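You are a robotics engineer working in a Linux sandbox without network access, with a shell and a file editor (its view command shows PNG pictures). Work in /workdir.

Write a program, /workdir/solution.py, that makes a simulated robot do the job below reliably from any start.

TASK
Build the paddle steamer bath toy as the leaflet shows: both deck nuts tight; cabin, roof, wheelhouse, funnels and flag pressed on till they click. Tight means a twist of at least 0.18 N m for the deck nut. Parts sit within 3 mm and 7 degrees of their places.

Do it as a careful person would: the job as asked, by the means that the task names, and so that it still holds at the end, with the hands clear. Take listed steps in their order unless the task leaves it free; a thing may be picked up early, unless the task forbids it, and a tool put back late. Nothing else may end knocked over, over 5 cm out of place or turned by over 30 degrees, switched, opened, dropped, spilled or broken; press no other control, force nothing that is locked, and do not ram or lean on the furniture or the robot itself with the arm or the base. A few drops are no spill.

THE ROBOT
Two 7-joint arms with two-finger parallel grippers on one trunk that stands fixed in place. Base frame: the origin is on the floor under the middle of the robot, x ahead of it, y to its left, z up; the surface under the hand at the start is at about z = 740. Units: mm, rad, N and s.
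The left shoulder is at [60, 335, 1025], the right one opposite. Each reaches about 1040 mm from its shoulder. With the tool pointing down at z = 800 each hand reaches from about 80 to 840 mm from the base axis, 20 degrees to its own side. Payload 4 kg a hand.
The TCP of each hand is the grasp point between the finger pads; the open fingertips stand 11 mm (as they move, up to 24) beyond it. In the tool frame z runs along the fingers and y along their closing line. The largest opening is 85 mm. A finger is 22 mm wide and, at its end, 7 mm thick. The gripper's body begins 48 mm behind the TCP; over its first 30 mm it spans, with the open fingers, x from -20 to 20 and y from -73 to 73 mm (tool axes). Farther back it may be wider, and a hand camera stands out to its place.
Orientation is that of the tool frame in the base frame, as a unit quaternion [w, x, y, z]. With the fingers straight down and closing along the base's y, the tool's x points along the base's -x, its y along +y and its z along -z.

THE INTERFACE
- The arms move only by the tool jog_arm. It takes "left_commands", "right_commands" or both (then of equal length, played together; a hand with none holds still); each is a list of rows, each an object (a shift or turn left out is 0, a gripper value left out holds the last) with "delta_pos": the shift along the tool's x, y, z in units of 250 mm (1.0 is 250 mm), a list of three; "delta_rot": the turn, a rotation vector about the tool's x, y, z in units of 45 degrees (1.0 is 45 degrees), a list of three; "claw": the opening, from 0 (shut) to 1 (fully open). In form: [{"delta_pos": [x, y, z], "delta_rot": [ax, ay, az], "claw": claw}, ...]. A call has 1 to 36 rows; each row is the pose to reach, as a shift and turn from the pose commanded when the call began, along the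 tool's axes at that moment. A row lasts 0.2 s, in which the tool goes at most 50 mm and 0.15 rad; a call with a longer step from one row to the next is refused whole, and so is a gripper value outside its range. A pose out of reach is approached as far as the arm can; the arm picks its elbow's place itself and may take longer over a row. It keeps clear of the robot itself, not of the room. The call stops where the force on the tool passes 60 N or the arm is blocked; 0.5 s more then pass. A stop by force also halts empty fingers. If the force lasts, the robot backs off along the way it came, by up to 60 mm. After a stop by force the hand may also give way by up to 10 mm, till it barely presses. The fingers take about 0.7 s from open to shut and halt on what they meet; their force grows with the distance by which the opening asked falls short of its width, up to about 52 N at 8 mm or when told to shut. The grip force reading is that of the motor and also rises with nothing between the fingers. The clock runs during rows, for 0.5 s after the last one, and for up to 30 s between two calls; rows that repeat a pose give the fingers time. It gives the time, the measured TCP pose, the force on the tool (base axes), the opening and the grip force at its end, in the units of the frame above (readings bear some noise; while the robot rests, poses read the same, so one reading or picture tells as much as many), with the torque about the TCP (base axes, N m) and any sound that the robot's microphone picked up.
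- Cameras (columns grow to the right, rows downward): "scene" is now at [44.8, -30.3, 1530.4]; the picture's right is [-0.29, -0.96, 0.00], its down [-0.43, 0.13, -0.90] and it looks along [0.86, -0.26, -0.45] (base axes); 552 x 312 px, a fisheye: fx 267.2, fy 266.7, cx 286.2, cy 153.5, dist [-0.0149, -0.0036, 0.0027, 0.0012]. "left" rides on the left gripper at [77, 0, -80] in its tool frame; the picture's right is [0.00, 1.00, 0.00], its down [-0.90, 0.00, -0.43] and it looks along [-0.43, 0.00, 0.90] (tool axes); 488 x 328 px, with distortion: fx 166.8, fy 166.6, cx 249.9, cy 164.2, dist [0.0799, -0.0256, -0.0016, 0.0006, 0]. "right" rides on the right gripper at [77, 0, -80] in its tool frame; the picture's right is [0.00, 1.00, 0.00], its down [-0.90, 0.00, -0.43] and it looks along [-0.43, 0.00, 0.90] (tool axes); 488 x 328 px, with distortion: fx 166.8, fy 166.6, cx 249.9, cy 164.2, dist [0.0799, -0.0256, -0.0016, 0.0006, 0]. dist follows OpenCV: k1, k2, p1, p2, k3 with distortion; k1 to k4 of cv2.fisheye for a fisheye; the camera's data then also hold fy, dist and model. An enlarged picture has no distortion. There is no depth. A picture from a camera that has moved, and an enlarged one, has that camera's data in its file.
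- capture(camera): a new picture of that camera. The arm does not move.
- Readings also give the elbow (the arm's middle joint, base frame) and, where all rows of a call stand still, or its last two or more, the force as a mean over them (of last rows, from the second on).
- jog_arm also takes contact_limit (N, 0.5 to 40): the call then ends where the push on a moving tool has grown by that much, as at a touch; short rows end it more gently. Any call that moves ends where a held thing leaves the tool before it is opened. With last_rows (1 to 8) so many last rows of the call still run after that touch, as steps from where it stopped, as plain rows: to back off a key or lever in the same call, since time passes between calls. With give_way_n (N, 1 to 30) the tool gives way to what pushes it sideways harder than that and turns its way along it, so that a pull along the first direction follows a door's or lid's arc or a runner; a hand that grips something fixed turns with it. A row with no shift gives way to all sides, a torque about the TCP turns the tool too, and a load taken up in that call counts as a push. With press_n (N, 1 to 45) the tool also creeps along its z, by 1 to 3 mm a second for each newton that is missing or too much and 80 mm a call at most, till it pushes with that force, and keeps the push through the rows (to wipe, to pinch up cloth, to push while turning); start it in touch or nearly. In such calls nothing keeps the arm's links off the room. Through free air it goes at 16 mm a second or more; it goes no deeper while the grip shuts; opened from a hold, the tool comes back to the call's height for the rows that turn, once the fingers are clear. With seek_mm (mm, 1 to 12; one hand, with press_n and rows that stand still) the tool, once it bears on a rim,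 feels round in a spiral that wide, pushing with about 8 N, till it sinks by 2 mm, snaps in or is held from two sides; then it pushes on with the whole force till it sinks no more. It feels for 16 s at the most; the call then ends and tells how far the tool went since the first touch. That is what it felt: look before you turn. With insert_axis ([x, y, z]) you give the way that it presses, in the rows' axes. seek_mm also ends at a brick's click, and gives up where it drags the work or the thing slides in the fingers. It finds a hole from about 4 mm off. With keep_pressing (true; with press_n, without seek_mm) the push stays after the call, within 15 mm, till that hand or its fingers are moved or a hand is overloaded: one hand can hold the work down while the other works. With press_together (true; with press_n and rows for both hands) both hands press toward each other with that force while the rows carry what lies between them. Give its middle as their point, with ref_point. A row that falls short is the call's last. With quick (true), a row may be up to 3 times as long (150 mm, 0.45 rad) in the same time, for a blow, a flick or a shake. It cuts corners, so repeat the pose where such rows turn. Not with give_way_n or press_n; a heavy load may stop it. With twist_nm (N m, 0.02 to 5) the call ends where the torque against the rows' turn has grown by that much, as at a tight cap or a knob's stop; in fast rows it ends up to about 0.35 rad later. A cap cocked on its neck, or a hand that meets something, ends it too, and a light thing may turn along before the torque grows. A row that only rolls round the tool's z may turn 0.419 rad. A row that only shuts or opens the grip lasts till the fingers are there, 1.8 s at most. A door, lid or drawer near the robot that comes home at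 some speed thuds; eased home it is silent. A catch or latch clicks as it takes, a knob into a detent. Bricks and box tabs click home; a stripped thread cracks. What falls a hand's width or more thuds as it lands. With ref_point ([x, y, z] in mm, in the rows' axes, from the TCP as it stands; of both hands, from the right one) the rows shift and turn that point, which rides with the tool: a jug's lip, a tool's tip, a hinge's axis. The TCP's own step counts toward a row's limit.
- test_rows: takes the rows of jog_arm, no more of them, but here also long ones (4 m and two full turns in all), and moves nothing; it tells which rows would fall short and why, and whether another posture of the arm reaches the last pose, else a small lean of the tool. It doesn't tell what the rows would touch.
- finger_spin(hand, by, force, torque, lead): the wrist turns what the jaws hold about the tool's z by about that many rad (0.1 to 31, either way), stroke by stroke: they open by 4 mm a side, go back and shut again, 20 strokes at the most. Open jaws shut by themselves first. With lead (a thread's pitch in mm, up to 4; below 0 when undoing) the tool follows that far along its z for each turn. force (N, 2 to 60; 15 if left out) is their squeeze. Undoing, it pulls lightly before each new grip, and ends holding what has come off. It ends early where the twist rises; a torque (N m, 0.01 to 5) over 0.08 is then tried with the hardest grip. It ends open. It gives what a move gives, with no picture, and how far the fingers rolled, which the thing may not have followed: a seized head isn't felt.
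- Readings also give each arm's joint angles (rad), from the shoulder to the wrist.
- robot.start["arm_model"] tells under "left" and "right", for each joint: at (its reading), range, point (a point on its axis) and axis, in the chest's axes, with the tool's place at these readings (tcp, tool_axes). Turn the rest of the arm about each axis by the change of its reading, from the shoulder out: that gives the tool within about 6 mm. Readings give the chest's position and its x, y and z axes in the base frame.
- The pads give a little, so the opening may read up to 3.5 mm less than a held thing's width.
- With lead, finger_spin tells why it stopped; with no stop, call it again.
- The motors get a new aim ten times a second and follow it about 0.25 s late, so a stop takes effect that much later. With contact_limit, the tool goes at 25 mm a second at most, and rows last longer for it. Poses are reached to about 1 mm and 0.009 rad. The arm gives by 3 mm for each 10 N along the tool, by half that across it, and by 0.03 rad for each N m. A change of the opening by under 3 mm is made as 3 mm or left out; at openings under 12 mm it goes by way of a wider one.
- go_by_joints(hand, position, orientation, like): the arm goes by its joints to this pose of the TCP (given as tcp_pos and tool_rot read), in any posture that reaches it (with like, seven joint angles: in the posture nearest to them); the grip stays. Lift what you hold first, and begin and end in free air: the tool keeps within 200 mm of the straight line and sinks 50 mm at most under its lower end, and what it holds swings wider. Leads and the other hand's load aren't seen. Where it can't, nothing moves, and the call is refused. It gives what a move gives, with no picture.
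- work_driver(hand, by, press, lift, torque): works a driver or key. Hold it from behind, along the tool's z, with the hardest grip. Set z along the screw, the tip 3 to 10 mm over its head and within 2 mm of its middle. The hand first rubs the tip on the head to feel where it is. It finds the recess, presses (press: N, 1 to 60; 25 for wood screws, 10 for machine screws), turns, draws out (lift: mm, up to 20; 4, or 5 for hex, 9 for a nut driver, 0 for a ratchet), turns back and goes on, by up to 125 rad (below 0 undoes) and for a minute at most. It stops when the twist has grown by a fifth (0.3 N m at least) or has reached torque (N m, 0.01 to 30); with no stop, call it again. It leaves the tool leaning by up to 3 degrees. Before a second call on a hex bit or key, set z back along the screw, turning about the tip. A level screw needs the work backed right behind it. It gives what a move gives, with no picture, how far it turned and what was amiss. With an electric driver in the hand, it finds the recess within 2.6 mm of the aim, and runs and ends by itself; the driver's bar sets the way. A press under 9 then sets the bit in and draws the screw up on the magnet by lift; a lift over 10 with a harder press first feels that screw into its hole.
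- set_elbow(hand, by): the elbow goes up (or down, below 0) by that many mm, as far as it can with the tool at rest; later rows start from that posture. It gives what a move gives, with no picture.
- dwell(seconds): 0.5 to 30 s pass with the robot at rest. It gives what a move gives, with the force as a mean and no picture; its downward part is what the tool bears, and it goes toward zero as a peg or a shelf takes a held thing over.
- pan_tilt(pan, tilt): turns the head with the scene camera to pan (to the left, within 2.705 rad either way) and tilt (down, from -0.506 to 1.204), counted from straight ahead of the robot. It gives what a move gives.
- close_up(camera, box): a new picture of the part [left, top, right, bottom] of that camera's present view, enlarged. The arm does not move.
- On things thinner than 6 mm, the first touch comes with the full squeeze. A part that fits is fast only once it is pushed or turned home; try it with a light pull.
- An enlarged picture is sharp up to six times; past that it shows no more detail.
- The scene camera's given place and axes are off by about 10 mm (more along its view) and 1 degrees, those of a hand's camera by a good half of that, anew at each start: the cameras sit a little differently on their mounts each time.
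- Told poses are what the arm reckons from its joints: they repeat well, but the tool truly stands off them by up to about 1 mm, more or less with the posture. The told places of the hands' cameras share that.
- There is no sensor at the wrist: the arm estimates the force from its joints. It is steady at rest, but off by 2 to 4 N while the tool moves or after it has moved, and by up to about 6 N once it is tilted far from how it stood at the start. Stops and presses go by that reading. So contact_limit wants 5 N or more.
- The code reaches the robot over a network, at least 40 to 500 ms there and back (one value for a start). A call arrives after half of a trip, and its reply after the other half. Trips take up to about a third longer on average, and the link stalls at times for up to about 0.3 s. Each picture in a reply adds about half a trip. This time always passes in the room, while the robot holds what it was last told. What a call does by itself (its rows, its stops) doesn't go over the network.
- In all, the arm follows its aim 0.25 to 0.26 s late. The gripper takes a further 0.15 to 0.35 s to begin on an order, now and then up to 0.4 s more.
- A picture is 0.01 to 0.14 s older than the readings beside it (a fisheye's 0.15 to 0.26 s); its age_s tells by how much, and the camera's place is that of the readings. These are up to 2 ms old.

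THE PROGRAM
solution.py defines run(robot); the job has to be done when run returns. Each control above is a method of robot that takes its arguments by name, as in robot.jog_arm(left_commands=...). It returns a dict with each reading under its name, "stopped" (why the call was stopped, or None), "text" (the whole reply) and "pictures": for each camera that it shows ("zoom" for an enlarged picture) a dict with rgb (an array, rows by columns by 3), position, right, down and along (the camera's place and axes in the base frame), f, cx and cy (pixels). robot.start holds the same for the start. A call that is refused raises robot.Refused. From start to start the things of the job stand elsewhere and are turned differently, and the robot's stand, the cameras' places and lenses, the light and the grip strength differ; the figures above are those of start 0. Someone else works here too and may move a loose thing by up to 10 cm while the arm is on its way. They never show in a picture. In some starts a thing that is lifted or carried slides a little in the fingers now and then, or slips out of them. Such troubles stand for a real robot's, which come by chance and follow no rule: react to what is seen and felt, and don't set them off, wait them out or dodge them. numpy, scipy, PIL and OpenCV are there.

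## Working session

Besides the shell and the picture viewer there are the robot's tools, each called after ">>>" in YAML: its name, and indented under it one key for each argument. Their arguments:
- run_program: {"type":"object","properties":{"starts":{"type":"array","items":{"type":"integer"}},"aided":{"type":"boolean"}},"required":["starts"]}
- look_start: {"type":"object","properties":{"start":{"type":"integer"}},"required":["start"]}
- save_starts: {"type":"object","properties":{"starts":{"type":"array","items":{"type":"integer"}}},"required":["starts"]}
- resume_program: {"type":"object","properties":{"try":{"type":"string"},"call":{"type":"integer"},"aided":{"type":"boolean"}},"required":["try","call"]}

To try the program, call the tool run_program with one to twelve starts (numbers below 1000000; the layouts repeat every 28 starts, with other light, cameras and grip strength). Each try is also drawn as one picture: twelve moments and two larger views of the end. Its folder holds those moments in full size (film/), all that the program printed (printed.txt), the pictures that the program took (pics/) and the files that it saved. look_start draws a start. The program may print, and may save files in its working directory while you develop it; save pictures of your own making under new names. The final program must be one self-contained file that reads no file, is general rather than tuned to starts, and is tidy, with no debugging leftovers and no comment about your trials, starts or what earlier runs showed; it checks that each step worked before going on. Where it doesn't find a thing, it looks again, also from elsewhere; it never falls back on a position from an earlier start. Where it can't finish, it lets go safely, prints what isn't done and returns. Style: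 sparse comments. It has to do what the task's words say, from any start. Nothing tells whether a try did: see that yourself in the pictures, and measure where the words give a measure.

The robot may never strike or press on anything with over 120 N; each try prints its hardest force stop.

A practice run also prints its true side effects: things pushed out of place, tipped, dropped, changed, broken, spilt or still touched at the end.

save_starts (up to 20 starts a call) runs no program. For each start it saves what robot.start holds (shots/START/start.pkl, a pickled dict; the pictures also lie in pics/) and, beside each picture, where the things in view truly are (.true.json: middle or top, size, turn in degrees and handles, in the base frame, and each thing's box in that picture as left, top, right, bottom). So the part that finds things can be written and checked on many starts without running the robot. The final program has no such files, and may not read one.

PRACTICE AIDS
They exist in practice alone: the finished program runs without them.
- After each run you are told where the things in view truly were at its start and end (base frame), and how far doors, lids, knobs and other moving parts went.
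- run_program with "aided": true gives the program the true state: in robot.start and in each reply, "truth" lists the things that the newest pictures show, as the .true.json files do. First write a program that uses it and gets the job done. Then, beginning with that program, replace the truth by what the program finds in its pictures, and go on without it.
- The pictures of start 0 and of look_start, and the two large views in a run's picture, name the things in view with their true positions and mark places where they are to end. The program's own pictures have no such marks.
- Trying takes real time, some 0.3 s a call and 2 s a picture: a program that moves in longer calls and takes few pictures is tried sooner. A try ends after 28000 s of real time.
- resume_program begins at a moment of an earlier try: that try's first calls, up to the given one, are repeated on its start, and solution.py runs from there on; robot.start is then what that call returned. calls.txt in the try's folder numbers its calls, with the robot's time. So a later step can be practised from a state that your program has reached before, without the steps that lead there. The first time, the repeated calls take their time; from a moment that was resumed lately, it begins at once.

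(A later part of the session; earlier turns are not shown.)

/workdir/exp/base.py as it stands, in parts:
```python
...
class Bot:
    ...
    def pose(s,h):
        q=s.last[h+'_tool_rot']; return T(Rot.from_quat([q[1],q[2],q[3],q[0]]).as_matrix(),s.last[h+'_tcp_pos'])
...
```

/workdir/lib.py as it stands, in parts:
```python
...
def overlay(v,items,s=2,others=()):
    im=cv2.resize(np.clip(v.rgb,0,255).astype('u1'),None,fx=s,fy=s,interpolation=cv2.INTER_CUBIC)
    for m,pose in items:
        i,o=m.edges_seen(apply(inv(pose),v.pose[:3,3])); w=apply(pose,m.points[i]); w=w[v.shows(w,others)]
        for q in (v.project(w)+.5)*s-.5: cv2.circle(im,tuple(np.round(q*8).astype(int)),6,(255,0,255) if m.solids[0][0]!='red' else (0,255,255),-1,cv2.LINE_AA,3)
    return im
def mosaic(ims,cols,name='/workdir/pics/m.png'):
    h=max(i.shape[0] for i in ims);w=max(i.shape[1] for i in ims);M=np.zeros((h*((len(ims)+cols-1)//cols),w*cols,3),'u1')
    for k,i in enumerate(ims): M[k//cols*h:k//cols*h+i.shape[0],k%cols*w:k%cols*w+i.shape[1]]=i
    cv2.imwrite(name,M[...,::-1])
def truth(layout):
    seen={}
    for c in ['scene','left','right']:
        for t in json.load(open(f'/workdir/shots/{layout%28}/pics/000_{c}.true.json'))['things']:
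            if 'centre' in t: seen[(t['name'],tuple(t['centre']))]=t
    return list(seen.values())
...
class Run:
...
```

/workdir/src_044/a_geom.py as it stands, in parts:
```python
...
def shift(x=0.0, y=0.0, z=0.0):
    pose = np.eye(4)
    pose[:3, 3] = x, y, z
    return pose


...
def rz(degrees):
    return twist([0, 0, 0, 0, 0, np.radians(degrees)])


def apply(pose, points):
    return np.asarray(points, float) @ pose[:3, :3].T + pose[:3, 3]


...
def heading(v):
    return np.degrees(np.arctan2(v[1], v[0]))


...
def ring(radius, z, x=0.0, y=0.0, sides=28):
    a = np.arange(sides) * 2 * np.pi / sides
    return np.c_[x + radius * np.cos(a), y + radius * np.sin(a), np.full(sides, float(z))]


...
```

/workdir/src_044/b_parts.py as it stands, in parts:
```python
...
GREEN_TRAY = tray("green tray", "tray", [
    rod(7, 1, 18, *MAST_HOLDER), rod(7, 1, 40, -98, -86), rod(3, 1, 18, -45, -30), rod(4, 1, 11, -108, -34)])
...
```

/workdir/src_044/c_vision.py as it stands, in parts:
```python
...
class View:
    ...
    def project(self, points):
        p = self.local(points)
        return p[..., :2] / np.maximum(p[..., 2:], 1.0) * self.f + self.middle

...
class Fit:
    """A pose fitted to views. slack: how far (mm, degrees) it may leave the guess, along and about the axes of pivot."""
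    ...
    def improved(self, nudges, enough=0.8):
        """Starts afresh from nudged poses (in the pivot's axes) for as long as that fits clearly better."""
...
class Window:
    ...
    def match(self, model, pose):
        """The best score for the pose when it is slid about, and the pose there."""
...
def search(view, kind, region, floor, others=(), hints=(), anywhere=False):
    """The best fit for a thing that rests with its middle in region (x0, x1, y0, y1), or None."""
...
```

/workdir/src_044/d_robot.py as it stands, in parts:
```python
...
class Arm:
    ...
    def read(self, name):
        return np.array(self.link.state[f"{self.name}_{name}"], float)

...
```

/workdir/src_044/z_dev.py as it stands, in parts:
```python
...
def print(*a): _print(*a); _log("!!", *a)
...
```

View /workdir/pics/m.png

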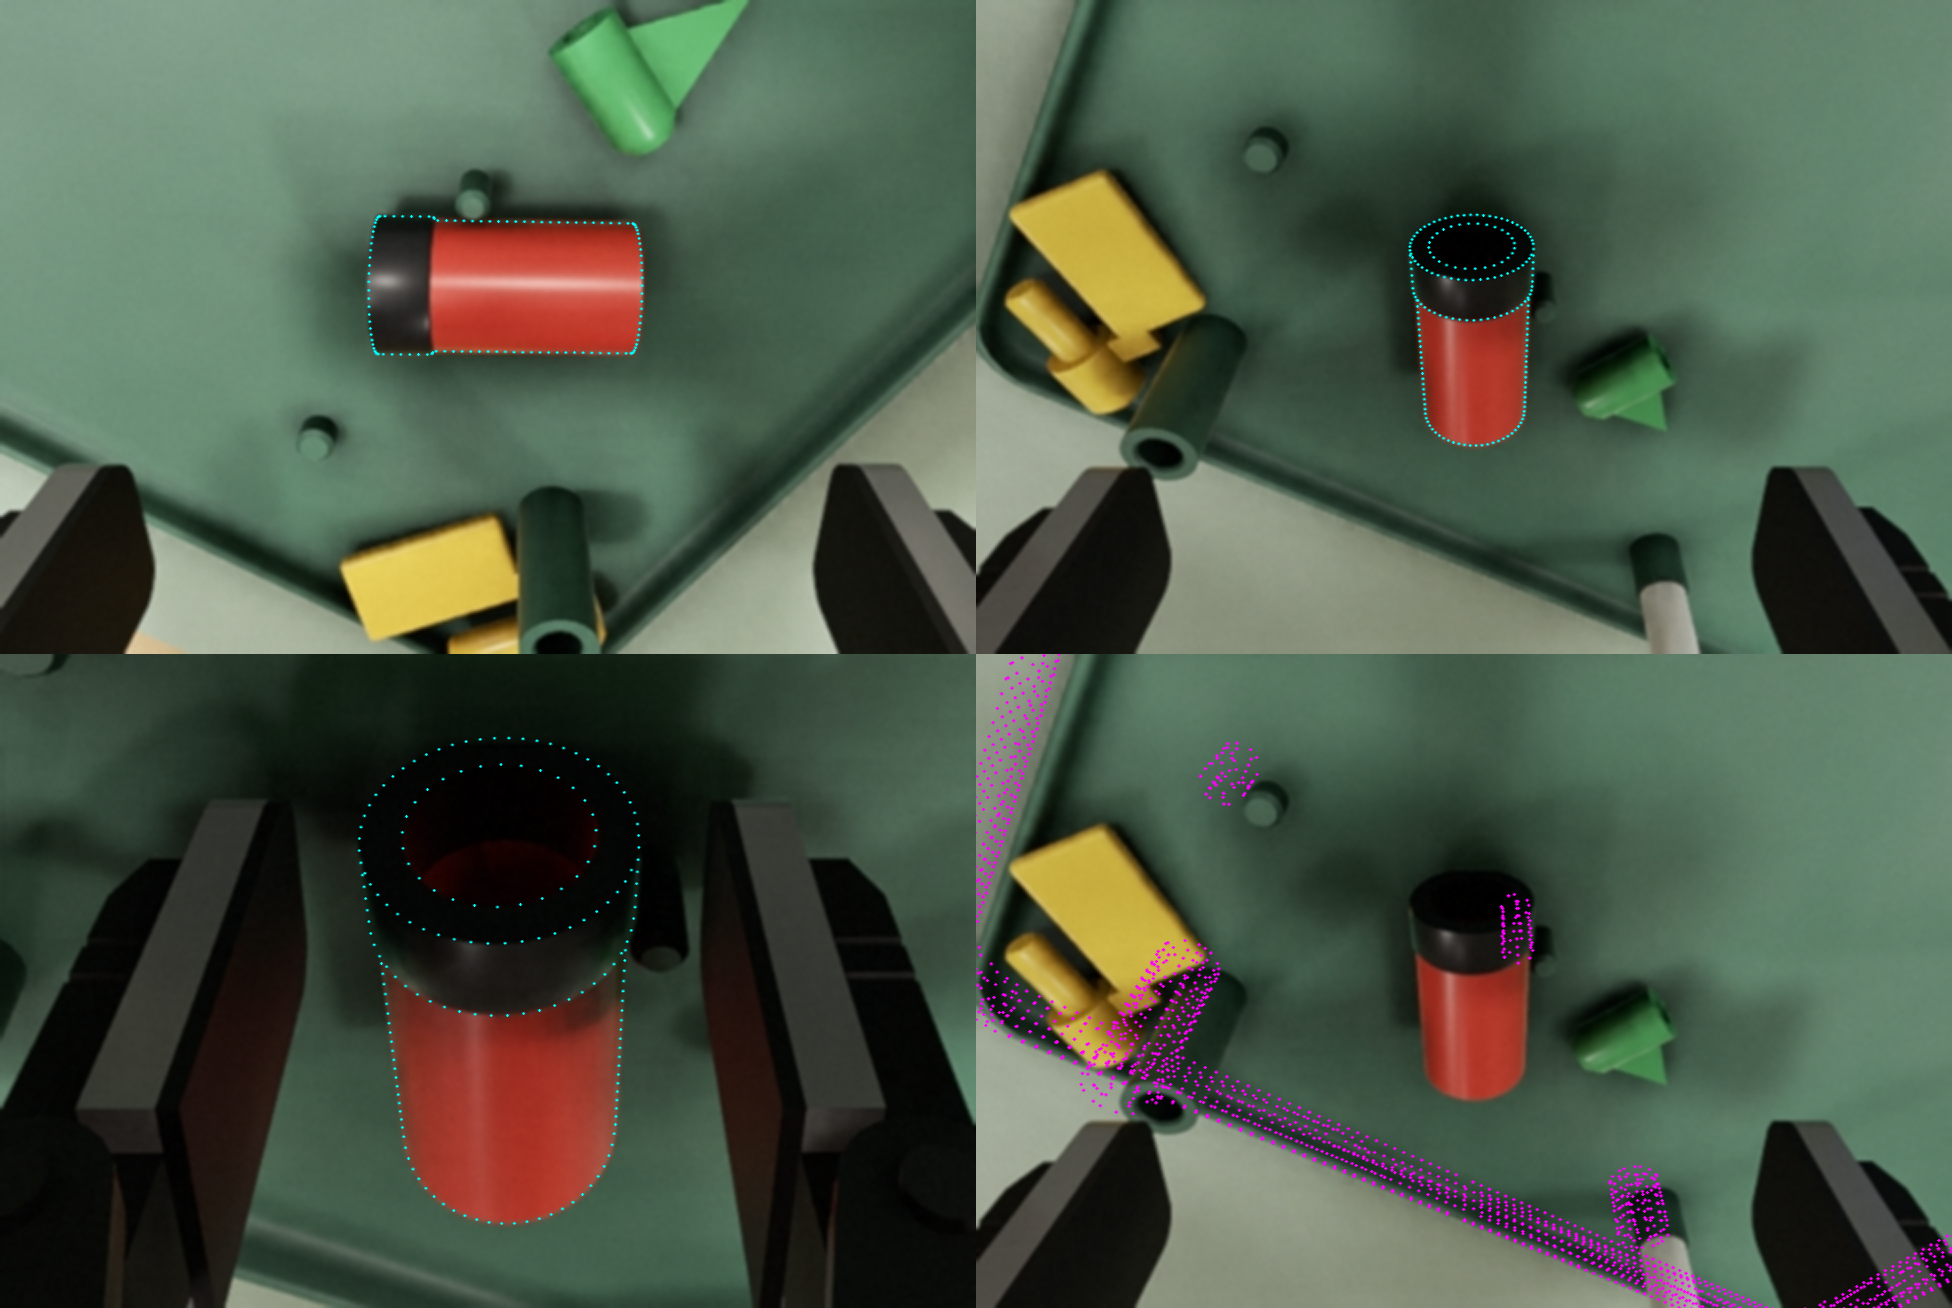

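```bash
cd /workdir && cat > t_423b.py <<'EOF'
from lib import *
R=Run(sys.argv[1])
for i,f in enumerate(R.fits):
    if f['model']['solids'][0][0]=='tray' and len(f['model']['solids'])==1:
        print(i,f['by'],f['call'],'%.2f %.2f'%(f['score'],f['share']),f['guess'][:3,3],'%.1f'%heading(f['guess'][:3,0]),'->',f['pose'][:3,3],'%.1f'%heading(f['pose'][:3,0]))
EOF
python3 t_423b.py 044_start423; grep -i "tray" runs/044_start423/printed.txt | head; cat src/c_vision.py
```

```text
18 search 33 0.11 1.00 [ 686.34 -166.94  739.98] 26.5 -> [ 687.56 -174.28  740.15] 20.8
19 search 33 0.79 1.00 [ 681.75 -212.31  740.  ] 0.0 -> [ 683.81 -210.25  740.48] -0.2
127 refit_others 145 0.86 0.20 [ 683.81 -210.25  740.48] -0.2 -> [ 686.02 -210.11  740.46] 0.4
156 refit_others 237 1.00 0.12 [ 686.02 -210.11  740.46] 0.4 -> [ 685.45 -210.1   740.47] 0.0
184 refit_others 333 0.72 0.35 [ 685.45 -210.1   740.47] 0.0 -> [ 683.81 -211.34  740.47] -0.1
219 refit_others 373 1.00 0.36 [ 683.81 -211.34  740.47] -0.1 -> [ 684.57 -209.35  740.28] -0.1
280 refit_others 481 0.66 0.13 [ 684.57 -209.35  740.28] -0.1 -> [ 684.67 -208.61  740.27] -0.8
285 refit_others 484 0.74 0.21 [ 684.67 -208.61  740.27] -0.8 -> [ 684.59 -207.81  740.26] -1.1
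295 refit_others 506 0.00 0.23 [ 684.59 -207.81  740.26] -1.1 -> [ 684.59 -207.86  740.26] -1.1


# ---------------------------------------------------------------- measuring in pictures

def colour_map(rgb, name):
    """How well each pixel (0 to 1) suits a paint."""
    r, g, b = np.moveaxis(rgb, -1, 0)
    top = np.maximum(np.maximum(r, g), b)
    scale = top + 20
    spread = (top - np.minimum(np.minimum(r, g), b)) / scale
    if name == "red":
        return ramp((r - np.maximum(g, b)) / scale, 0.10, 0.26) * ramp((g - b) / (np.abs(r - b) + 1), 0.45, 0.3)
    if name == "blue":
        return ramp((b - r) / scale, 0.12, 0.3) * ramp((b - g) / scale, 0.0, 0.08)
    if name == "yellow":
        return ramp((np.minimum(r, g) - b) / scale, 0.2, 0.34) * ramp((r - g) / scale, -0.05, 0.0)
    if name == "green":
        lead = g - np.maximum(r, b)
        return ramp(lead / np.sqrt(scale), 2.9, 4.0)
    if name == "tray":
        return ramp((g - r) / scale, 0.09, 0.17) * ramp((g - b) / scale, 0.0, 0.06)
    if name == "cream":
        warmth = ramp((r - b) / scale, 0.035, 0.075) * ramp((r - g) / scale, -0.015, 0.008) * ramp((r - g) / scale, 0.22, 0.14)
        return np.maximum(warmth * ramp(top, 70, 120), 0.65 * ramp(np.minimum(r, b), 220, 238))
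    if name == "white":
        tinge = (g - (r + b) / 2) / scale
        return (ramp(spread, 0.18, 0.08) * ramp(tinge, 0.045, 0.02) * ramp(top, 80, 140)
                + ramp(spread, 0.24, 0.16) * ramp(tinge, 0.13, 0.08) * ramp(top, 40, 80)) / 2
    if name == "grey":
        return ramp(spread, 0.2, 0.1) * ramp((g - (r + b) / 2) / scale, 0.06, 0.02) * ramp(top, 250, 170)
    return ramp(spread, 0.3, 0.15) * ramp(top, 130, 80)


def balanced(rgb, gains):
    """Applies colour gains. A channel that glare has clipped stays the brightest."""
    scaled = rgb * np.float32(gains)
    return scaled + ramp(rgb, 246, 253) * (scaled.max(2, keepdims=True) - scaled)


class View:
    """An undistorted picture and the pose of its camera."""

    def __init__(self, picture, mount=np.eye(4), gains=1.0):
        axes = Rotation.from_matrix(np.c_[picture["right"], picture["down"], picture["along"]])
        self.told = twist(np.r_[picture["position"], axes.as_rotvec()])
        self.pose = self.told @ mount
        self.f = picture["f"]
        self.middle = np.array([picture["cx"], picture["cy"]])
        self.rgb = cv2.GaussianBlur(balanced(picture["rgb"].astype(np.float32), gains), (0, 0), 0.7)
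        self.lab = cv2.cvtColor(np.minimum(self.rgb / 255, 1), cv2.COLOR_RGB2Lab)
        self.size = np.array(self.rgb.shape[1::-1])
        self.tool, self.reading, self.blockers = None, None, []
        self._maps = {}

    def colour(self, name):
        if name not in self._maps:
            self._maps[name] = np.vstack([colour_map(band, name) for band in np.array_split(self.rgb, 8)], dtype=np.float32)
        return self._maps[name]

    def local(self, points):
        return (points - self.pose[:3, 3]) @ self.pose[:3, :3]

    def project(self, points):
        p = self.local(points)
        return p[..., :2] / np.maximum(p[..., 2:], 1.0) * self.f + self.middle

    def on_level(self, pixels, z):
        flat = (np.asarray(pixels, float) - self.middle) / self.f
        rays = flat @ self.pose[:3, :2].T + self.pose[:3, 2]
        return self.pose[:3, 3] + rays * (z - self.pose[2, 3]) / np.minimum(rays[..., 2:], -1e-3)

    def edges(self, model, pose, most=1500):
        """A model's edge samples: their indices, whether they are outlines, their points and their normals in the picture."""
        eye = apply(inv(pose), self.pose[:3, 3])
        i, outline = model.edges_seen(eye, most)
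        across = np.cross(model.tangents[i], unit(eye - model.points[i]))
        outward = np.where(model.is_mark[i, None], model.n2[i], model.n1[i] + model.n2[i])
        across *= np.sign(np.sum(across * outward, 1, keepdims=True) + 1e-9)
        points = model.cores[i] + model.fillets[i] * unit(np.where(outline[:, None], across, outward))
        normals = unit((across @ pose[:3, :3].T @ self.pose[:3, :3])[:, :2])
        keep = norm(across, axis=1) > 0.3
        return i[keep], outline[keep], points[keep], normals[keep]

    def covered(self, things):
        mask = np.zeros(self.rgb.shape[:2], np.uint8)
        for model, pose in [*self.blockers, *things]:
            for _, corners in model.solids:
                corners = apply(pose, corners)
                if self.local(corners)[:, 2].min() > 10:
                    cv2.fillConvexPoly(mask, cv2.convexHull(self.project(corners).round().astype(np.int32)), 1)
        return cv2.dilate(mask, np.ones((3, 3)))

    def shows(self, points, others=(), border=4):
        pixels = self.project(points)
        seen = ((pixels > border) & (pixels < self.size - 1 - border)).all(1)
        for model, pose in [*self.blockers, *others]:
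            back = inv(pose)
            eye, p = apply(back, self.pose[:3, 3]), apply(back, points)
            near = seen & (norm(np.cross(model.centre - eye, unit(p - eye)), axis=1) < model.radius + 1)
            if near.any():
                seen[near] = ~model.hides(p[near], eye + 30 * unit(p[near] - eye), 0.6)
        return seen


def sample(image, pixels):
    pixels = pixels.astype(np.float32)
    return cv2.remap(image, pixels[..., 0], pixels[..., 1], cv2.INTER_LINEAR, borderMode=cv2.BORDER_REPLICATE)


class Edges:
    """For each model edge that a view should show, the picture's edge within reach (mm) of it."""

    def __init__(self, view, model, pose, reach, others=()):
        self.view = view
        index, outline, points, normals = view.edges(model, pose)
        seen = view.shows(apply(pose, points), others)
        index, self.outline, self.points, self.normals = index[seen], outline[seen], points[seen], normals[seen]
        self.count, self.share = seen.sum(), seen.sum() / max(len(seen), 1)
        sight = unit(apply(inv(pose), view.pose[:3, 3]) - self.points)
        self.lengths = model.lengths[index] * norm(np.cross(sight, model.tangents[index]), axis=1)
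        self.tolerance = 0.35 + 0.6 * model.fillets[index, 0] * ~self.outline
        if self.count:
            self.mm = np.median(view.local(apply(pose, self.points))[:, 2]) / view.f
            self._search(view.project(apply(pose, self.points)), model.colours[index], max(reach / self.mm, 2.0))

    def _search(self, pixels, colours, reach):
        step = max(1.0, reach / 24)
        n = int(np.ceil(reach / step)) + 3
        offsets = np.arange(-n, n + 1) * step
        lines = pixels[:, None] + offsets[None, :, None] * self.normals[:, None]
        along = (self.normals[:, ::-1] * [1, -1])[:, None]
        lab = sum(sample(self.view.lab, lines + k * along) for k in (-1.5, 0, 1.5)) / 3
        paint = np.zeros(lines.shape[:2], np.float32)
        for name in set(colours):
            paint[colours == name] = sample(self.view.colour(name), lines[colours == name])
        slope = norm(lab[:, 2:] - lab[:, :-2], axis=2)
        before, here, after = slope[:, 1:-3], slope[:, 2:-2], slope[:, 3:-1]
        inside, outside = (paint[:, :-6] + paint[:, 1:-5]) / 2, (paint[:, 5:-1] + paint[:, 6:]) / 2
        suits = np.where(self.outline[:, None], 0.2 + 0.3 * inside + 0.5 * np.maximum(inside - outside, -0.2),
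                         0.1 + 0.3 * np.minimum(inside, outside))
        strength = here ** 2 / (here ** 2 + 25) * (0.7 + 0.3 * ramp(here, 5, 40)) * suits * ((here >= before) & (here > after))
        offsets = offsets[3:-3]
        best = (np.arange(len(pixels)), np.argmax(strength * np.exp(-0.7 * (offsets / reach) ** 2), axis=1))
        fine = 0.5 * (after - before)[best] / np.maximum((2 * here - before - after)[best], 1e-6)
        self.pixels = pixels + self.normals * (offsets[best[1]] + step * np.clip(fine, -0.5, 0.5))[:, None]
        self.weights, self.paint, self.contrast = strength[best], inside[best], (inside - outside)[best][self.outline]

    def errors(self, pose, swell):
        """Misfits in pixels, and how they grow as the points move."""
        p = self.view.local(apply(pose, self.points))
        flat = p[:, :2] / p[:, 2:]
        misfit = np.sum((flat * self.view.f + self.view.middle - self.pixels) * self.normals, 1)
        gradient = np.c_[self.normals, -np.sum(flat * self.normals, 1)] * self.view.f / p[:, 2:]
        return misfit + self.outline * swell, gradient @ self.view.pose[:3, :3].T


class Fit:
    """A pose fitted to views. slack: how far (mm, degrees) it may leave the guess, along and about the axes of pivot."""

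    def __init__(self, model, guess, views, slack, reach=6.0, others=(), pivot=None):
        pivot = shift(*apply(guess, model.centre)) if pivot is None else pivot
        self.task = model, views, slack, reach, others, pivot
        start = inv(pivot) @ guess
        # The seventh unknown is how far glare has swollen the outline.
        slack = np.r_[slack[:3], np.radians(slack[3:]), 0.4]
        change = np.zeros(7)
        self.pose, self.score, self.share, self.evidence, self.contrast = guess, 0.0, 0.0, 0.0, 0.0
        self.change = change  # DEV
        for span in np.r_[reach, np.geomspace(reach, 0.8, 2 + int(np.log2(reach)))]:
            found = [e for e in (Edges(v, model, self.pose, span, others) for v in views) if e.count]
            if not found:
                return
            for soft in (0.5, 0.3, 0.2, 0.15):
                normal, pull = np.diag(slack ** -2.0), change * slack ** -2.0
                for edges in found:
                    misfit, gradient = edges.errors(self.pose, change[6])
                    gradient = gradient @ pivot[:3, :3]
                    arms = apply(twist(change) @ start, edges.points) - change[:3]
                    jacobian = np.c_[gradient, np.cross(arms, gradient), edges.outline]
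                    scale = max(soft * span / edges.mm, 0.6)
                    weights = edges.weights / (1 + (misfit / scale / 1.5) ** 2) ** 2 / scale ** 2 * min(1, 100 / edges.count)
                    normal += jacobian.T @ (jacobian * weights[:, None])
                    pull += jacobian.T @ (misfit * weights)
                change = change - np.linalg.solve(normal, pull)
                self.pose = pivot @ twist(change) @ start
        agree = np.concatenate([(np.abs(e.errors(self.pose, change[6])[0]) < np.maximum(1.0, e.tolerance / e.mm))
                                * ramp(e.weights, 0.02, 0.12) for e in found])
        lengths, paint = np.concatenate([e.lengths for e in found]), np.concatenate([e.paint for e in found])
        self.share = max(e.share for e in found)
        self.score = max(np.average(agree * (0.3 + 0.7 * paint), weights=lengths), np.average(agree, weights=lengths) - 0.35)
        self.evidence = (self.score - 0.35) * lengths.sum()
        self.contrast = np.concatenate([[0]] + [e.contrast for e in found]).mean()
        self.change = change * [1, 1, 1, 57.3, 57.3, 57.3, 1]  # DEV

    def improved(self, nudges, enough=0.8):
        """Starts afresh from nudged poses (in the pivot's axes) for as long as that fits clearly better."""
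        model, views, slack, reach, others, pivot = self.task
        if self.score >= enough:
            return self
        best = max((Fit(model, pivot @ nudge @ inv(pivot) @ self.pose, views, slack, reach, others, pivot) for nudge in nudges),
                   key=lambda fit: fit.merit)
        return best.improved(nudges, enough) if best.merit > self.merit + 0.03 else self

    @property
    def merit(self):
        return self.score * (0.6 + 0.4 * self.share) * ramp(self.share, 0, 0.15)


def stitch(pictures, f):
    """One picture from enlarged ones that a camera took without moving."""
    low = np.min([[-p["cx"] / p["f"], -p["cy"] / p["f"]] for p in pictures], 0)
    high = np.max([(np.array(p["rgb"].shape[1::-1]) - [p["cx"], p["cy"]]) / p["f"] for p in pictures], 0)
    size = tuple(((high - low) * f).astype(int))
    total = np.zeros((*size[::-1], 4), np.float32)
    for p in pictures:
        k = f / p["f"]
        rows, columns = (np.minimum(np.arange(n), np.arange(n)[::-1]) for n in p["rgb"].shape[:2])
        warp = np.c_[k * np.eye(2), -low * f - k * np.array([p["cx"], p["cy"]])]
        rgb = cv2.warpAffine(p["rgb"], warp, size, flags=cv2.INTER_CUBIC).astype(np.float32)
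        weight = cv2.warpAffine(np.minimum.outer(rows, columns).astype(np.float32), warp, size)[..., None]
        both = (weight[..., 0] > 2) & (total[..., 3] > 2)
        if both.any():
            rgb *= np.median(total[both, :3] / total[both, 3:] / (rgb[both] + 0.5), 0)
        total += np.dstack([rgb * weight, weight])
    return dict(pictures[0], rgb=total[..., :3] / (total[..., 3:] + 1e-6), f=f, cx=-low[0] * f, cy=-low[1] * f)


class Window:
    """A shrunk patch of a view, in which a model's edges are slid about to find where they match."""

    def __init__(self, view, hidden, pixel, shrink, slide, radius):
        self.view, self.pixel, self.shrink, self.slide = view, pixel, shrink, int(slide / shrink) + 1
        self.half = self.slide + int(1.5 * radius / shrink) + 3
        lab = self._cut(view.lab)
        self.slopes = [cv2.Sobel(lab, -1, 1, 0) / 4, cv2.Sobel(lab, -1, 0, 1) / 4]
        self.open = self._cut((hidden == 0).astype(np.float32))
        self.paints, self.responses = {}, {}

    def _cut(self, image):
        side = 2 * self.half + 1
        whole = int(round(side * self.shrink))
        patch = cv2.warpAffine(image, np.c_[np.eye(2), (whole - 1) / 2 - self.pixel], (whole, whole))
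        return cv2.resize(patch, (side, side), interpolation=cv2.INTER_AREA)

    def response(self, colour, outline, sector):
        if colour not in self.paints:
            self.paints[colour] = self._cut(self.view.colour(colour))
        if (colour, outline, sector) not in self.responses:
            self.responses[colour, outline, sector] = self._response(self.paints[colour], outline, sector)
        return self.responses[colour, outline, sector]

    def _response(self, paint, outline, sector):
        c, s = np.cos(sector * np.pi / 8), np.sin(sector * np.pi / 8)
        across = np.sum((c * self.slopes[0] + s * self.slopes[1]) ** 2, 2)
        total = np.sum(self.slopes[0] ** 2 + self.slopes[1] ** 2, 2)
        inside, outside = (np.roll(paint, (round(k * s), round(k * c)), (0, 1)) for k in (1.9, -1.9))
        suits = 0.1 + 0.4 * inside + 0.5 * np.maximum(inside - outside, -0.2) if outline else 0.4 * np.minimum(inside, outside)
        response = (across ** 2 / (total + 25) / (total + 0.1) * suits).astype(np.float32)
        response = 0.8 * cv2.dilate(response, np.ones((3, 3))) + 0.2 * response
        return np.dstack([response * self.open, (1 if outline else 0.4) * self.open])

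    def match(self, model, pose):
        """The best score for the pose when it is slid about, and the pose there."""
        i, outline, points, normals = self.view.edges(model, pose, 120)
        pixels = self.view.project(apply(pose, points))
        side = 2 * self.slide + 1
        corners = np.clip(((pixels - self.pixel) / self.shrink).round().astype(int) + self.half - self.slide,
                          0, 2 * (self.half - self.slide))
        sectors = np.round(np.arctan2(normals[:, 1], normals[:, 0]) * 8 / np.pi).astype(int) % 16
        sums = sum(self.response(colour, edge, sector)[v:v + side, u:u + side]
                   for colour, edge, sector, (u, v) in zip(model.colours[i], outline, sectors, corners))
        most = np.sum(np.where(outline, 1, 0.4))
        _, score, _, place = cv2.minMaxLoc(sums[..., 0] / np.maximum(0.7 * sums[..., 1] + 0.3 * most, 0.7 * most))
        centre = apply(pose, model.centre)
        moved = self.view.on_level(self.view.project(centre) + (np.array(place) - self.slide) * self.shrink, centre[2])
        return score, shift(*moved - centre) @ pose


def patches(view, kind, region, height, hidden, anywhere):
    """The pixels of each patch of the thing's paint, or of the whole region."""
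    raster = np.indices(view.size, np.int16).T
    painted = (((view.colour(kind.paint) > 0.7) | anywhere) & (hidden == 0)).astype(np.uint8)
    painted = cv2.morphologyEx(painted, cv2.MORPH_OPEN, np.ones((2, 2)))
    painted[painted > 0] = within(view.on_level(raster[painted > 0], height), region, 0 if anywhere else kind.model.radius)
    if anywhere:
        return [raster[painted > 0]] * int(painted.any())
    labels = cv2.connectedComponents(cv2.morphologyEx(painted, cv2.MORPH_CLOSE, np.ones((5, 5))))[1]
    return [raster[labels == label] for label in 1 + np.argsort(-np.bincount(labels.ravel())[1:])[:8]]


def search(view, kind, region, floor, others=(), hints=(), anywhere=False):
    """The best fit for a thing that rests with its middle in region (x0, x1, y0, y1), or None."""
    model = kind.model
    grain = np.clip(model.radius / 22, 0.9, 4.0)
    poses = kind.resting_poses(np.clip(np.degrees(3 * grain / model.radius), 4, 10), kind.rests + kind.leans)
    hidden = view.covered(others)
    height = floor(np.zeros(3)) + min(rest[2] @ np.r_[model.centre, 1] for rest in poses)
    sizes = np.sort(np.ptp(model.solids[0][1], axis=0))
    matches = []
    for pixels in patches(view, kind, region, height, hidden, anywhere):
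        mm = view.local(view.on_level(pixels.mean(0), height))[2] / view.f
        if len(pixels) * mm ** 2 < 0.15 * sizes[1] * sizes[2]:
            continue
        radius = model.radius / mm
        slide = np.ptp(pixels, axis=0) / 2
        slide = slide + 1 if anywhere else np.minimum(np.abs(slide - 0.6 * radius) + 0.6 * radius, 400)
        steps = np.ceil(slide / max(0.1 * view.f, 0.9 * radius)).astype(int)
        for cell in np.ndindex(*steps):
            pixel = (pixels.min(0) + pixels.max(0)) / 2 + slide * ((2 * np.array(cell) + 1) / steps - 1)
            window = Window(view, hidden, pixel, grain / mm, np.max(slide / steps), radius)
            for rest in poses:
                x, y, _ = view.on_level(pixel, floor(np.zeros(3)) + rest[2] @ np.r_[model.centre, 1])
                matches.append(window.match(model, shift(x, y, floor(np.array([x, y, 0]))) @ rest))
    chosen = [], [], []
    for score, pose in sorted((m for m in matches if m[0] > 0.2), key=lambda m: -m[0]):
        centre, stance = apply(pose, model.centre), kind.stance(pose)
        if len(chosen[stance]) == (7, 7, 20)[stance] or not within(centre, region):
            continue
        if all(norm(centre - apply(p, model.centre)) > 0.4 * model.radius or turn_between(kind.nearest(pose, p), p) > 25 for p in chosen[stance]):
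            gap = min([10] + [other.clearance(at, apply(pose, model.cloud), 10) for other, at in others])
            if gap > -9 and (stance < 2 or gap < 4):
                chosen[stance].append(pose)
    fits = [Fit(model, pose, [view], (10, 10, 1, *[6 if kind.stance(pose) == 2 else 2] * 2, 10), 2.5 * grain, others)
            for pose in itertools.chain(hints, *chosen)]

    def belief(fit):
        pixels = view.project(apply(fit.pose, view.edges(model, fit.pose, 200)[2]))
        return fit.merit ** 2 * (1.5 - sample(hidden.astype(np.float32), pixels[None]).mean()) * (0.6 + fit.contrast)

    def sight(fit):
        return view.on_level(view.project(apply(fit.pose, model.centre)), height)

    def detail(fit):
        return fit.evidence * (1.25, 1, 0.9)[kind.stance(fit.pose)]

    if not fits:
        return None
    # Belief tells where the thing is. The pose there that explains most edges tells how it rests.
    nudges = [shift(*offset) for offset in ring(3 * grain, 0, sides=6)]
    fits += [fit.improved(nudges) for fit in sorted(fits, key=belief)[-3:]]
    place = sight(max(fits, key=belief))
    return max((fit for fit in fits if norm(sight(fit) - place) < 0.6 * model.radius), key=detail)


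def square(middle, half):
    return np.repeat(middle[:2], 2) + [-half, half] * 2


def within(points, region, margin=0.0):
    x, y = points[..., 0], points[..., 1]
    return (x > region[0] - margin) & (x < region[1] + margin) & (y > region[2] - margin) & (y < region[3] + margin)
```

```bash
cd /workdir && cat > t_open.py <<'EOF'
import re,glob,collections
S=collections.defaultdict(list)
for f in sorted(glob.glob('runs/0[234]*/log.txt')):
    L=open(f).read().split('\n'); plan=None
    for i,l in enumerate(L):
        m=re.match(r'#\d+ plan (.*?) (left|right) (True|False) ([\d.\-]+) ([\d.]+) ',l)
        if m: plan=(m[1],float(m[5]),m[3])
        if re.match(r'#\d+ off ',l) and plan:
            m=re.search(r' o ([\d.]+) ',L[i-1])
            if m: S[plan].append((float(m[1]),f.split('/')[1], 'missed' in L[i+1]))
for k in sorted(S):
    v=sorted(S[k]); d=[round(o-k[1],1) for o,_,_ in v]
    print(k,len(v),d[:3],d[len(d)//2],d[-4:],[ (round(o-k[1],1),r) for o,r,ms in v if o-k[1]>1.0 and not ms][-4:])
EOF
python3 t_open.py
```

```text
('ballast block', 36.0, 'True') 95 [-0.2, -0.2, -0.2] 0.0 [0.4, 0.5, 0.8, 0.9] []
('cabin', 52.0, 'False') 1 [0.4] 0.4 [0.4] []
('cabin', 52.0, 'True') 97 [-0.2, -0.2, -0.2] 0.0 [0.2, 0.4, 0.5, 1.6] [(1.6, '030_start141')]
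('cabin', 54.0, 'False') 39 [-0.8, -0.1, -0.1] 0.0 [0.2, 0.2, 0.5, 0.5] []
('cabin', 57.7, 'False') 15 [-2.3, -2.1, -1.5] -0.3 [0.0, 0.0, 0.1, 0.2] []
('cabin roof', 52.0, 'False') 16 [0.1, 0.1, 0.1] 0.1 [0.1, 0.1, 0.1, 0.1] []
('cabin roof', 52.0, 'True') 90 [-0.2, -0.2, -0.2] 0.0 [0.1, 0.1, 0.2, 0.2] []
('deck', 44.0, 'True') 103 [1.1, 1.1, 1.1] 1.2 [1.4, 1.6, 1.6, 1.6] [(1.4, '044_start424'), (1.6, '030_start141'), (1.6, '037_start312'), (1.6, '039_start378')]
('deck nut', 27.0, 'False') 1 [-0.1] -0.1 [-0.1] []
('deck nut', 27.0, 'True') 192 [-27.0, -1.5, -1.5] -0.5 [-0.1, 0.0, 0.0, 0.0] []
('flag', 12.0, 'True') 137 [-0.2, -0.2, -0.1] 0.1 [0.5, 0.5, 0.6, 0.6] []
('flag', 22.0, 'False') 10 [-0.1, 0.0, 0.0] 0.0 [0.1, 0.1, 0.1, 0.1] []
('flag', 32.0, 'True') 10 [-19.7, -19.7, -19.7] -19.7 [-19.5, -19.3, -19.2, -18.8] []
('flag', 34.0, 'False') 2 [-21.2, -20.7] -20.7 [-21.2, -20.7] []
('funnel', 23.0, 'False') 1 [0.7] 0.7 [0.7] []
('funnel', 23.0, 'True') 137 [-0.8, -0.6, -0.6] 0.5 [0.8, 0.8, 0.8, 0.8] []
('funnel', 24.0, 'True') 43 [-24.0, -1.6, -1.0] -0.4 [-0.3, -0.2, -0.2, 3.5] [(3.5, '044_start423')]
('funnel', 44.0, 'False') 9 [-0.1, -0.1, 0.0] 0.0 [0.0, 0.1, 0.1, 0.2] []
('hull', 4.0, 'True') 94 [-0.2, -0.2, -0.2] 0.0 [0.1, 0.2, 0.2, 0.2] []
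('lookout basket', 24.0, 'True') 79 [-1.3, -1.3, -1.3] -0.4 [0.0, 0.0, 0.1, 0.1] []
('mast', 12.0, 'True') 89 [-0.1, -0.1, -0.1] 0.3 [0.5, 0.5, 0.6, 0.6] []
('paddle wheel axle', 16.0, 'True') 97 [-0.8, -0.8, -0.5] -0.4 [0.1, 0.1, 0.1, 0.1] []
('rudder', 14.0, 'False') 3 [-0.1, 0.1, 0.1] 0.1 [-0.1, 0.1, 0.1] []
('rudder', 14.0, 'True') 127 [-0.1, -0.1, 0.0] 0.4 [0.5, 0.5, 0.5, 0.5] []
('rudder', 34.0, 'False') 2 [0.0, 0.1] 0.1 [0.0, 0.1] []
('rudder', 35.0, 'False') 1 [-0.2] -0.2 [-0.2] []
('rudder', 37.0, 'False') 9 [-0.3, -0.3, -0.3] -0.2 [-0.2, -0.1, -0.1, 0.0] []
('rudder', 39.0, 'False') 5 [-0.6, -0.5, -0.2] -0.2 [-0.5, -0.2, -0.2, -0.1] []
('rudder', 41.0, 'False') 3 [0.2, 0.4, 0.6] 0.4 [0.2, 0.4, 0.6] []
('rudder', 60.0, 'False') 7 [0.3, 0.3, 0.3] 0.4 [0.4, 0.4, 0.5, 0.5] []
('wheelhouse', 28.0, 'False') 3 [0.0, 0.1, 0.2] 0.1 [0.0, 0.1, 0.2] []
('wheelhouse', 28.0, 'True') 28 [-0.1, -0.1, -0.1] 0.0 [0.1, 0.2, 0.2, 0.2] []
('wheelhouse', 32.0, 'True') 61 [-0.2, -0.2, -0.1] 0.0 [0.1, 0.1, 0.1, 0.4] []
('wheelhouse', 39.0, 'False') 7 [-7.1, -7.1, -7.0] -7.0 [-7.0, -7.0, -6.7, -6.6] []
```

```bash
cd /workdir && sed -n '/ACTION bring cabin roof/,/ACTION bring funnel/p' runs/044_start423/log.txt | cut -c1-200 | grep -v "boat \|host \|error \|sight " | head -120
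```

```text
#218 ACTION bring cabin roof 1025.3
#218 plan cabin roof right True 0.11 52 66 66 [703.8 -158.0 765.9 0.00 -0.01 0.00 90.1] [579.3 112.5 839.4 -0.00 0.00 0.00 72.9]
  c372 jog r 703.9 -158.5 815.9 F -3 -0 -2 o 85.1 0 
#223 spot cabin roof 0.90 1.00 <704.5 -157.8 744.4 h -90.1 0.3 138.4>
#225 refine cabin roof 0.89 <704.5 -157.8 744.5 h -90.1 0.1 109.2> 0.88 <704.5 -157.7 744.6 h -90.1 0.3 153.6>
#225 plan cabin roof right True -0.36 52 66 66 [704.5 -157.8 766.4 -0.00 -0.00 -0.00 89.9] [579.3 112.5 839.4 -0.00 0.00 0.00 72.9]
  c374 jog r 703.9 -158.4 816.0 F -3 -0 -2 o 66.6 0 
  c375 jog r 705.0 -157.2 800.6 F -1 1 -3 o 66.6 0 
  c376 jog r contact=7 705.5 -157.2 760.8 F 0 0 1 o 66.6 1 
#227 refine cabin roof 0.85 <704.6 -158.0 744.0 h -90.1 0.2 110.2> 0.85 <704.6 -158.0 743.9 h -90.1 0.3 122.7>
  c378 jog r 706.8 -157.2 764.6 F 0 0 3 o 51.8 52 
#227 off <-0.0 -0.3 -4.5 r 0.0 -0.0 0.4>
  c379 jog r 705.7 -157.0 811.1 F -1 0 -3 o 51.8 52 
  c381 jog r 579.6 112.7 869.7 F 1 0 -2 o 51.8 52 
  c383 jog r 579.6 112.7 869.7 F 1 0 -2 o 51.8 52 
#229 hold 0.89 0.91 <-0.4 0.2 3.2 r 0.1 -0.0 0.1>
  c386 jog r 580.5 114.1 846.3 F -2 -0 -0 o 51.8 52 
#232 hold 0.89 0.91 <-0.2 0.0 0.2 r 0.1 -0.1 -0.0>
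  c389 jog r contact=8 580.7 114.6 839.0 F -3 -2 4 o 51.8 52 
#234 LEFT cabin roof 1.76
  c390 jog r press_n=20 580.7 114.4 838.6 F -4 -3 20 o 51.8 52 
#234 PRESSED cabin roof 1.36
  c391 jog r 580.8 114.5 839.0 F -3 -3 7 o 51.8 52 
  c392 jog r 580.7 114.5 839.0 F -3 -1 -1 o 65.9 0 
  c393 jog r 580.5 114.1 882.9 F 1 1 -2 o 65.9 0 
  c394 jog r 580.5 114.0 882.8 F 1 1 -2 o 84.8 0 
#238 RESULT cabin roof 0.80 1.00 <0.1 0.2 0.6 r 0.1 0.5 -0.2>
#238 ACTION press_home cabin roof 1074.4
#238 plan spot to press on right True -0.02 0 14 14 [579.7 112.6 870.8 0.00 0.00 0.00 75.0] [579.7 112.6 870.8 0.00 0.00 0.00 75.0]
  c399 jog r 578.9 112.9 921.2 F -2 -0 -1 o 84.8 0 
#239 plan spot to press on right True -0.01 0 14 14 [579.7 113.0 870.7 0.00 0.00 0.00 75.0] [579.7 113.0 870.7 0.00 0.00 0.00 75.0]
  c401 jog r 578.9 112.9 921.2 F -2 -0 -1 o 0.0 42 
  c402 jog r 580.7 112.9 905.0 F -0 -0 -1 o 0.0 42 
  c403 jog r contact=7 580.4 113.2 869.9 F 1 -0 -1 o 0.0 42 
  c404 jog r contact=6 580.4 113.2 862.8 F 0 2 -0 o 0.0 42 TOUCH
  c405 jog r press_n=20 580.3 113.1 862.6 F -1 0 21 o 0.0 42 
  c406 jog r press_n=32 579.7 112.9 861.4 F -2 -1 33 o 0.0 43 heard: snap
  c407 jog r 580.0 113.1 861.5 F 1 2 8 o 0.0 43 
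  c408 jog r 580.2 113.2 861.5 F 1 2 3 o 0.0 43 
  c409 jog r 580.2 113.2 861.5 F 1 2 3 o 0.0 43 
  c410 jog r 580.3 112.8 908.7 F -1 0 -4 o 0.0 42 
  c411 jog r 580.2 112.8 908.3 F -1 0 -4 o 85.1 0 
#243 RESULT cabin roof 0.84 1.00 <0.4 0.1 -0.5 r 0.1 0.5 -0.1>
CHECKPOINT 7 call 414 t 1105.5
#243 ACTION bring wheelhouse 1105.5
#243 plan wheelhouse right False 8.68 39 53 53 [968.9 -183.5 763.4 0.45 -0.75 0.00 31.2] [618.8 -462.1 763.5 0.84 -0.23 0.00 75.0]
  c416 jog r 968.3 -183.8 813.6 F -3 1 -1 o 85.1 0 
#244 spot wheelhouse 0.87 1.00 <978.5 -176.7 740.1 h 46.2 0.2 -33.6>
#246 refine wheelhouse 0.93 <978.9 -176.5 740.3 h 46.2 0.3 -133.5> 0.87 <978.4 -176.5 740.6 h 46.3 0.8 -56.0>
#246 plan wheelhouse right False 8.30 39 53 53 [968.0 -183.1 763.7 0.46 -0.75 0.00 31.1] [618.8 -462.1 763.5 0.84 -0.23 0.00 75.0]
  c418 jog r 968.3 -183.9 813.5 F -3 1 -1 o 53.1 0 
  c419 jog r 968.6 -182.5 798.6 F -1 -1 0 o 53.1 0 
  c420 jog r contact=7 968.9 -182.3 761.1 F -4 -1 2 o 53.1 0 
#248 refine wheelhouse 0.81 <979.1 -176.6 740.8 h 46.1 0.5 -133.7> 0.88 <979.5 -176.6 741.3 h 46.0 2.1 -152.9>
  c422 jog r 970.0 -183.8 763.1 F -1 -1 3 o 32.0 53 
#248 off <1.6 0.1 -2.0 r 0.1 0.1 0.1>
!! Trying again: the fingers missed the wheelhouse
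  c423 jog r 969.5 -181.5 762.6 F -2 2 3 o 38.1 0 
  c424 jog r 968.7 -182.5 808.1 F -3 -2 -2 o 38.1 0 
  c425 jog r 968.8 -182.5 808.2 F -3 -2 -2 o 85.1 0 
#248 ACTION bring wheelhouse 1132.9
#248 plan wheelhouse right False 9.36 39 53 53 [966.8 -184.0 761.9 0.55 -0.90 0.00 31.0] [618.3 -463.7 761.2 1.01 -0.27 0.00 75.0]
  c426 jog r 966.8 -183.9 812.2 F -3 -0 -1 o 85.1 0 
#250 spot wheelhouse 0.83 1.00 <981.5 -177.4 741.1 h 30.2 1.0 14.4>
#252 refine wheelhouse 0.78 <981.7 -177.4 740.9 h 30.2 0.2 29.0> 0.82 <981.5 -177.4 741.1 h 30.2 0.9 14.3>
#252 plan wheelhouse right True 8.15 32 46 46 [970.5 -183.9 764.9 0.44 -0.75 0.00 30.2] [585.6 132.0 852.5 0.83 -0.26 0.00 72.9]
  c428 jog r 966.9 -183.8 812.3 F -3 0 -1 o 46.1 0 
  c429 jog r 971.2 -183.9 799.7 F -2 -0 -1 o 46.4 0 
  c430 jog r contact=7 970.9 -183.7 761.9 F -6 1 2 o 46.4 0 
#254 refine wheelhouse 0.74 <981.7 -177.4 741.0 h 30.0 0.2 40.0> 0.75 <981.6 -177.6 741.1 h 30.0 0.8 45.6>
  c432 jog r 971.5 -184.3 763.1 F -3 -2 4 o 32.0 53 
#254 off <1.9 -0.3 -1.7 r -0.0 -0.2 -0.0>
  c433 jog r 971.3 -184.1 809.3 F -2 -1 -0 o 32.0 53 
  c435 jog r 596.6 123.4 886.2 F -1 -2 -0 o 32.0 53 
  c436 jog r 585.5 133.1 887.7 F -2 -2 -2 o 32.0 53 
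  c438 jog r 585.5 133.0 887.7 F -2 -2 -1 o 32.0 52 
#256 hold 0.66 0.72 <-0.4 0.4 0.9 r -0.0 -0.2 0.2>
  c441 jog r 585.6 131.5 861.8 F -2 -1 -2 o 32.0 53 
#259 hold 0.92 0.72 <-0.1 -0.0 1.1 r -0.0 2.5 0.0>
  c444 jog r 586.5 131.6 862.6 F -1 -2 -3 o 32.0 52 
#262 hold 0.92 0.71 <-0.2 -0.0 0.1 r -0.0 0.7 0.1>
  c447 jog r 585.4 132.1 862.8 F -3 -2 -2 o 32.0 52 
#265 hold 0.92 0.71 <0.0 -0.0 -0.0 r -0.0 0.2 0.0>
  c450 jog r 585.6 131.9 862.3 F -2 -1 -1 o 32.0 53 
#268 hold 0.92 0.71 <0.0 0.0 -0.1 r 0.0 0.1 -0.0>
  c453 jog r contact=8 586.3 132.3 853.4 F -2 -2 4 o 32.0 53 
#270 LEFT wheelhouse 1.72
  c454 jog r 586.2 132.2 853.7 F -3 -2 -1 o 46.1 0 
  c455 jog r 585.9 132.0 900.3 F -2 -0 -2 o 46.1 0 
  c456 jog r 585.9 132.0 900.2 F -2 -0 -2 o 84.8 0 
#274 RESULT wheelhouse 0.90 1.00 <-0.0 -0.2 2.2 r -0.0 0.2 0.7>
#274 ACTION press_home wheelhouse 1188.9
#274 plan spot to press on left True 0.01 0 14 14 [589.8 143.3 888.5 -0.00 0.00 -0.00 0.00] [589.8 143.3 888.5 -0.00 0.00 -0.00 0.00]
  c461 jog r 293.0 -591.4 956.6 F -1 1 -2 o 84.8 0 
  c463 jog l 589.6 142.6 938.3 F -0 0 -2 o 85.1 0 
#275 plan spot to press on left True -0.39 0 14 14 [589.6 143.4 888.5 -0.00 0.00 -0.00 -0.00] [589.6 143.4 888.5 -0.00 0.00 -0.00 -0.00]
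  c465 jog l 589.6 142.6 938.4 F -0 0 -2 o 0.0 38 
  c466 jog l 590.2 143.5 922.5 F -1 -0 -2 o 0.0 38 
  c467 jog l contact=7 590.7 143.4 887.0 F -0 1 0 o 0.0 38 
  c468 jog l contact=6 590.2 143.4 879.7 F -1 0 1 o 0.0 43 TOUCH
  c469 jog l press_n=20 589.9 143.8 878.2 F -3 2 21 o 0.0 43 heard: snap
  c470 jog l 590.1 143.6 878.4 F -1 1 1 o 0.0 43 
  c471 jog l 590.1 143.6 878.4 F -1 1 1 o 0.0 43 
  c472 jog l 590.1 143.5 927.4 F -0 0 -0 o 0.0 38 
  c473 jog l 590.1 143.5 927.2 F -0 0 -0 o 85.1 0 
#279 RESULT wheelhouse 0.70 0.95 <-0.4 -0.1 -0.7 r 0.2 0.7 0.6>
CHECKPOINT 8 call 476 t 1227.3
#279 ACTION bring funnel 1227.3
```

```bash
cd /workdir && cat > t_423c.py <<'EOF'
from lib import *
for t in truth(3):
    print(t['name'],t['centre'],t['yaw'],t['tilt'])
R=Run('044_start423')
for i in (127,156,184,219,280,285):
    f=R.fit(i); 
    fit=Fit(GREEN_TRAY.model,f['guess'],f['views'],f['slack'],f['reach'],f['others'])
    t0=time.time()
    imp=fit.improved([shift(*o) for o in ring(8,0,sides=6)]+[rz(3),rz(-3)],0.9)
    print(i,'%.2f'%fit.score,fit.pose[:3,3],'%.1f'%heading(fit.pose[:3,0]),'->','%.2f'%imp.score,imp.pose[:3,3],'%.1f'%heading(imp.pose[:3,0]),'%.1fs'%(time.time()-t0))
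ims=[]
for i in (127,184,219,280):
    f=R.fit(i); v=f['views'][0]; im=overlay(v,[(GREEN_TRAY.model,f['pose'])],2)
    for c,p in GREEN_TRAY.obstacle.solids[-4:]:
        w=apply(f['pose'],p)
        for q in (v.project(w)+.5)*2-.5: cv2.circle(im,tuple(np.round(q*8).astype(int)),8,(255,255,0),-1,cv2.LINE_AA,3)
    ims.append(im)
mosaic(ims,2)
EOF
python3 t_423c.py
```

```text
steamer hull [698.0, 144.0, 770.0] -55.0 0
ballast block [577.0, 367.0, 757.0] -90.0 0
paddle wheel axle [713.0, 395.0, 773.0] -89.0 0
steamer deck [665.0, 506.0, 754.0] 1.0 0
steamer mast [725.0, -298.0, 793.0] -90.0 0
lookout basket [630.0, -52.0, 747.0] 115.0 0
steamer rudder [560.0, -294.0, 751.0] 58.0 98
deck nut [577.0, -128.0, 752.0] -90.0 0
deck nut [582.0, -207.0, 752.0] 93.0 0
steamer cabin [775.0, -220.0, 762.0] 84.0 0
cabin roof [705.0, -158.0, 754.0] -90.0 0
steamer wheelhouse [979.0, -176.0, 753.0] 46.0 0
steamer funnel [722.0, -58.0, 751.0] 108.0 90
steamer funnel [631.0, -253.0, 755.0] -146.0 90
mast flag [678.0, -251.0, 748.0] -19.0 90
green toy tray [685.0, -210.0, 760.0] -90.0 0
127 0.86 [ 686.02 -210.11  740.46] 0.4 -> 0.86 [ 686.02 -210.11  740.46] 0.4 0.1s
156 1.00 [ 685.45 -210.1   740.47] 0.0 -> 1.00 [ 685.45 -210.1   740.47] 0.0 0.0s
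184 0.72 [ 683.81 -211.34  740.47] -0.1 -> 0.87 [ 681.92 -210.85  740.39] -0.4 0.1s
219 1.00 [ 684.57 -209.35  740.28] -0.1 -> 1.00 [ 684.57 -209.35  740.28] -0.1 0.0s
280 0.66 [ 684.67 -208.61  740.27] -0.8 -> 1.00 [ 693.18 -208.77  740.18] -0.7 0.1s
285 0.74 [ 684.59 -207.81  740.26] -1.1 -> 0.85 [ 693.06 -207.92  740.27] -1.0 0.1s
```

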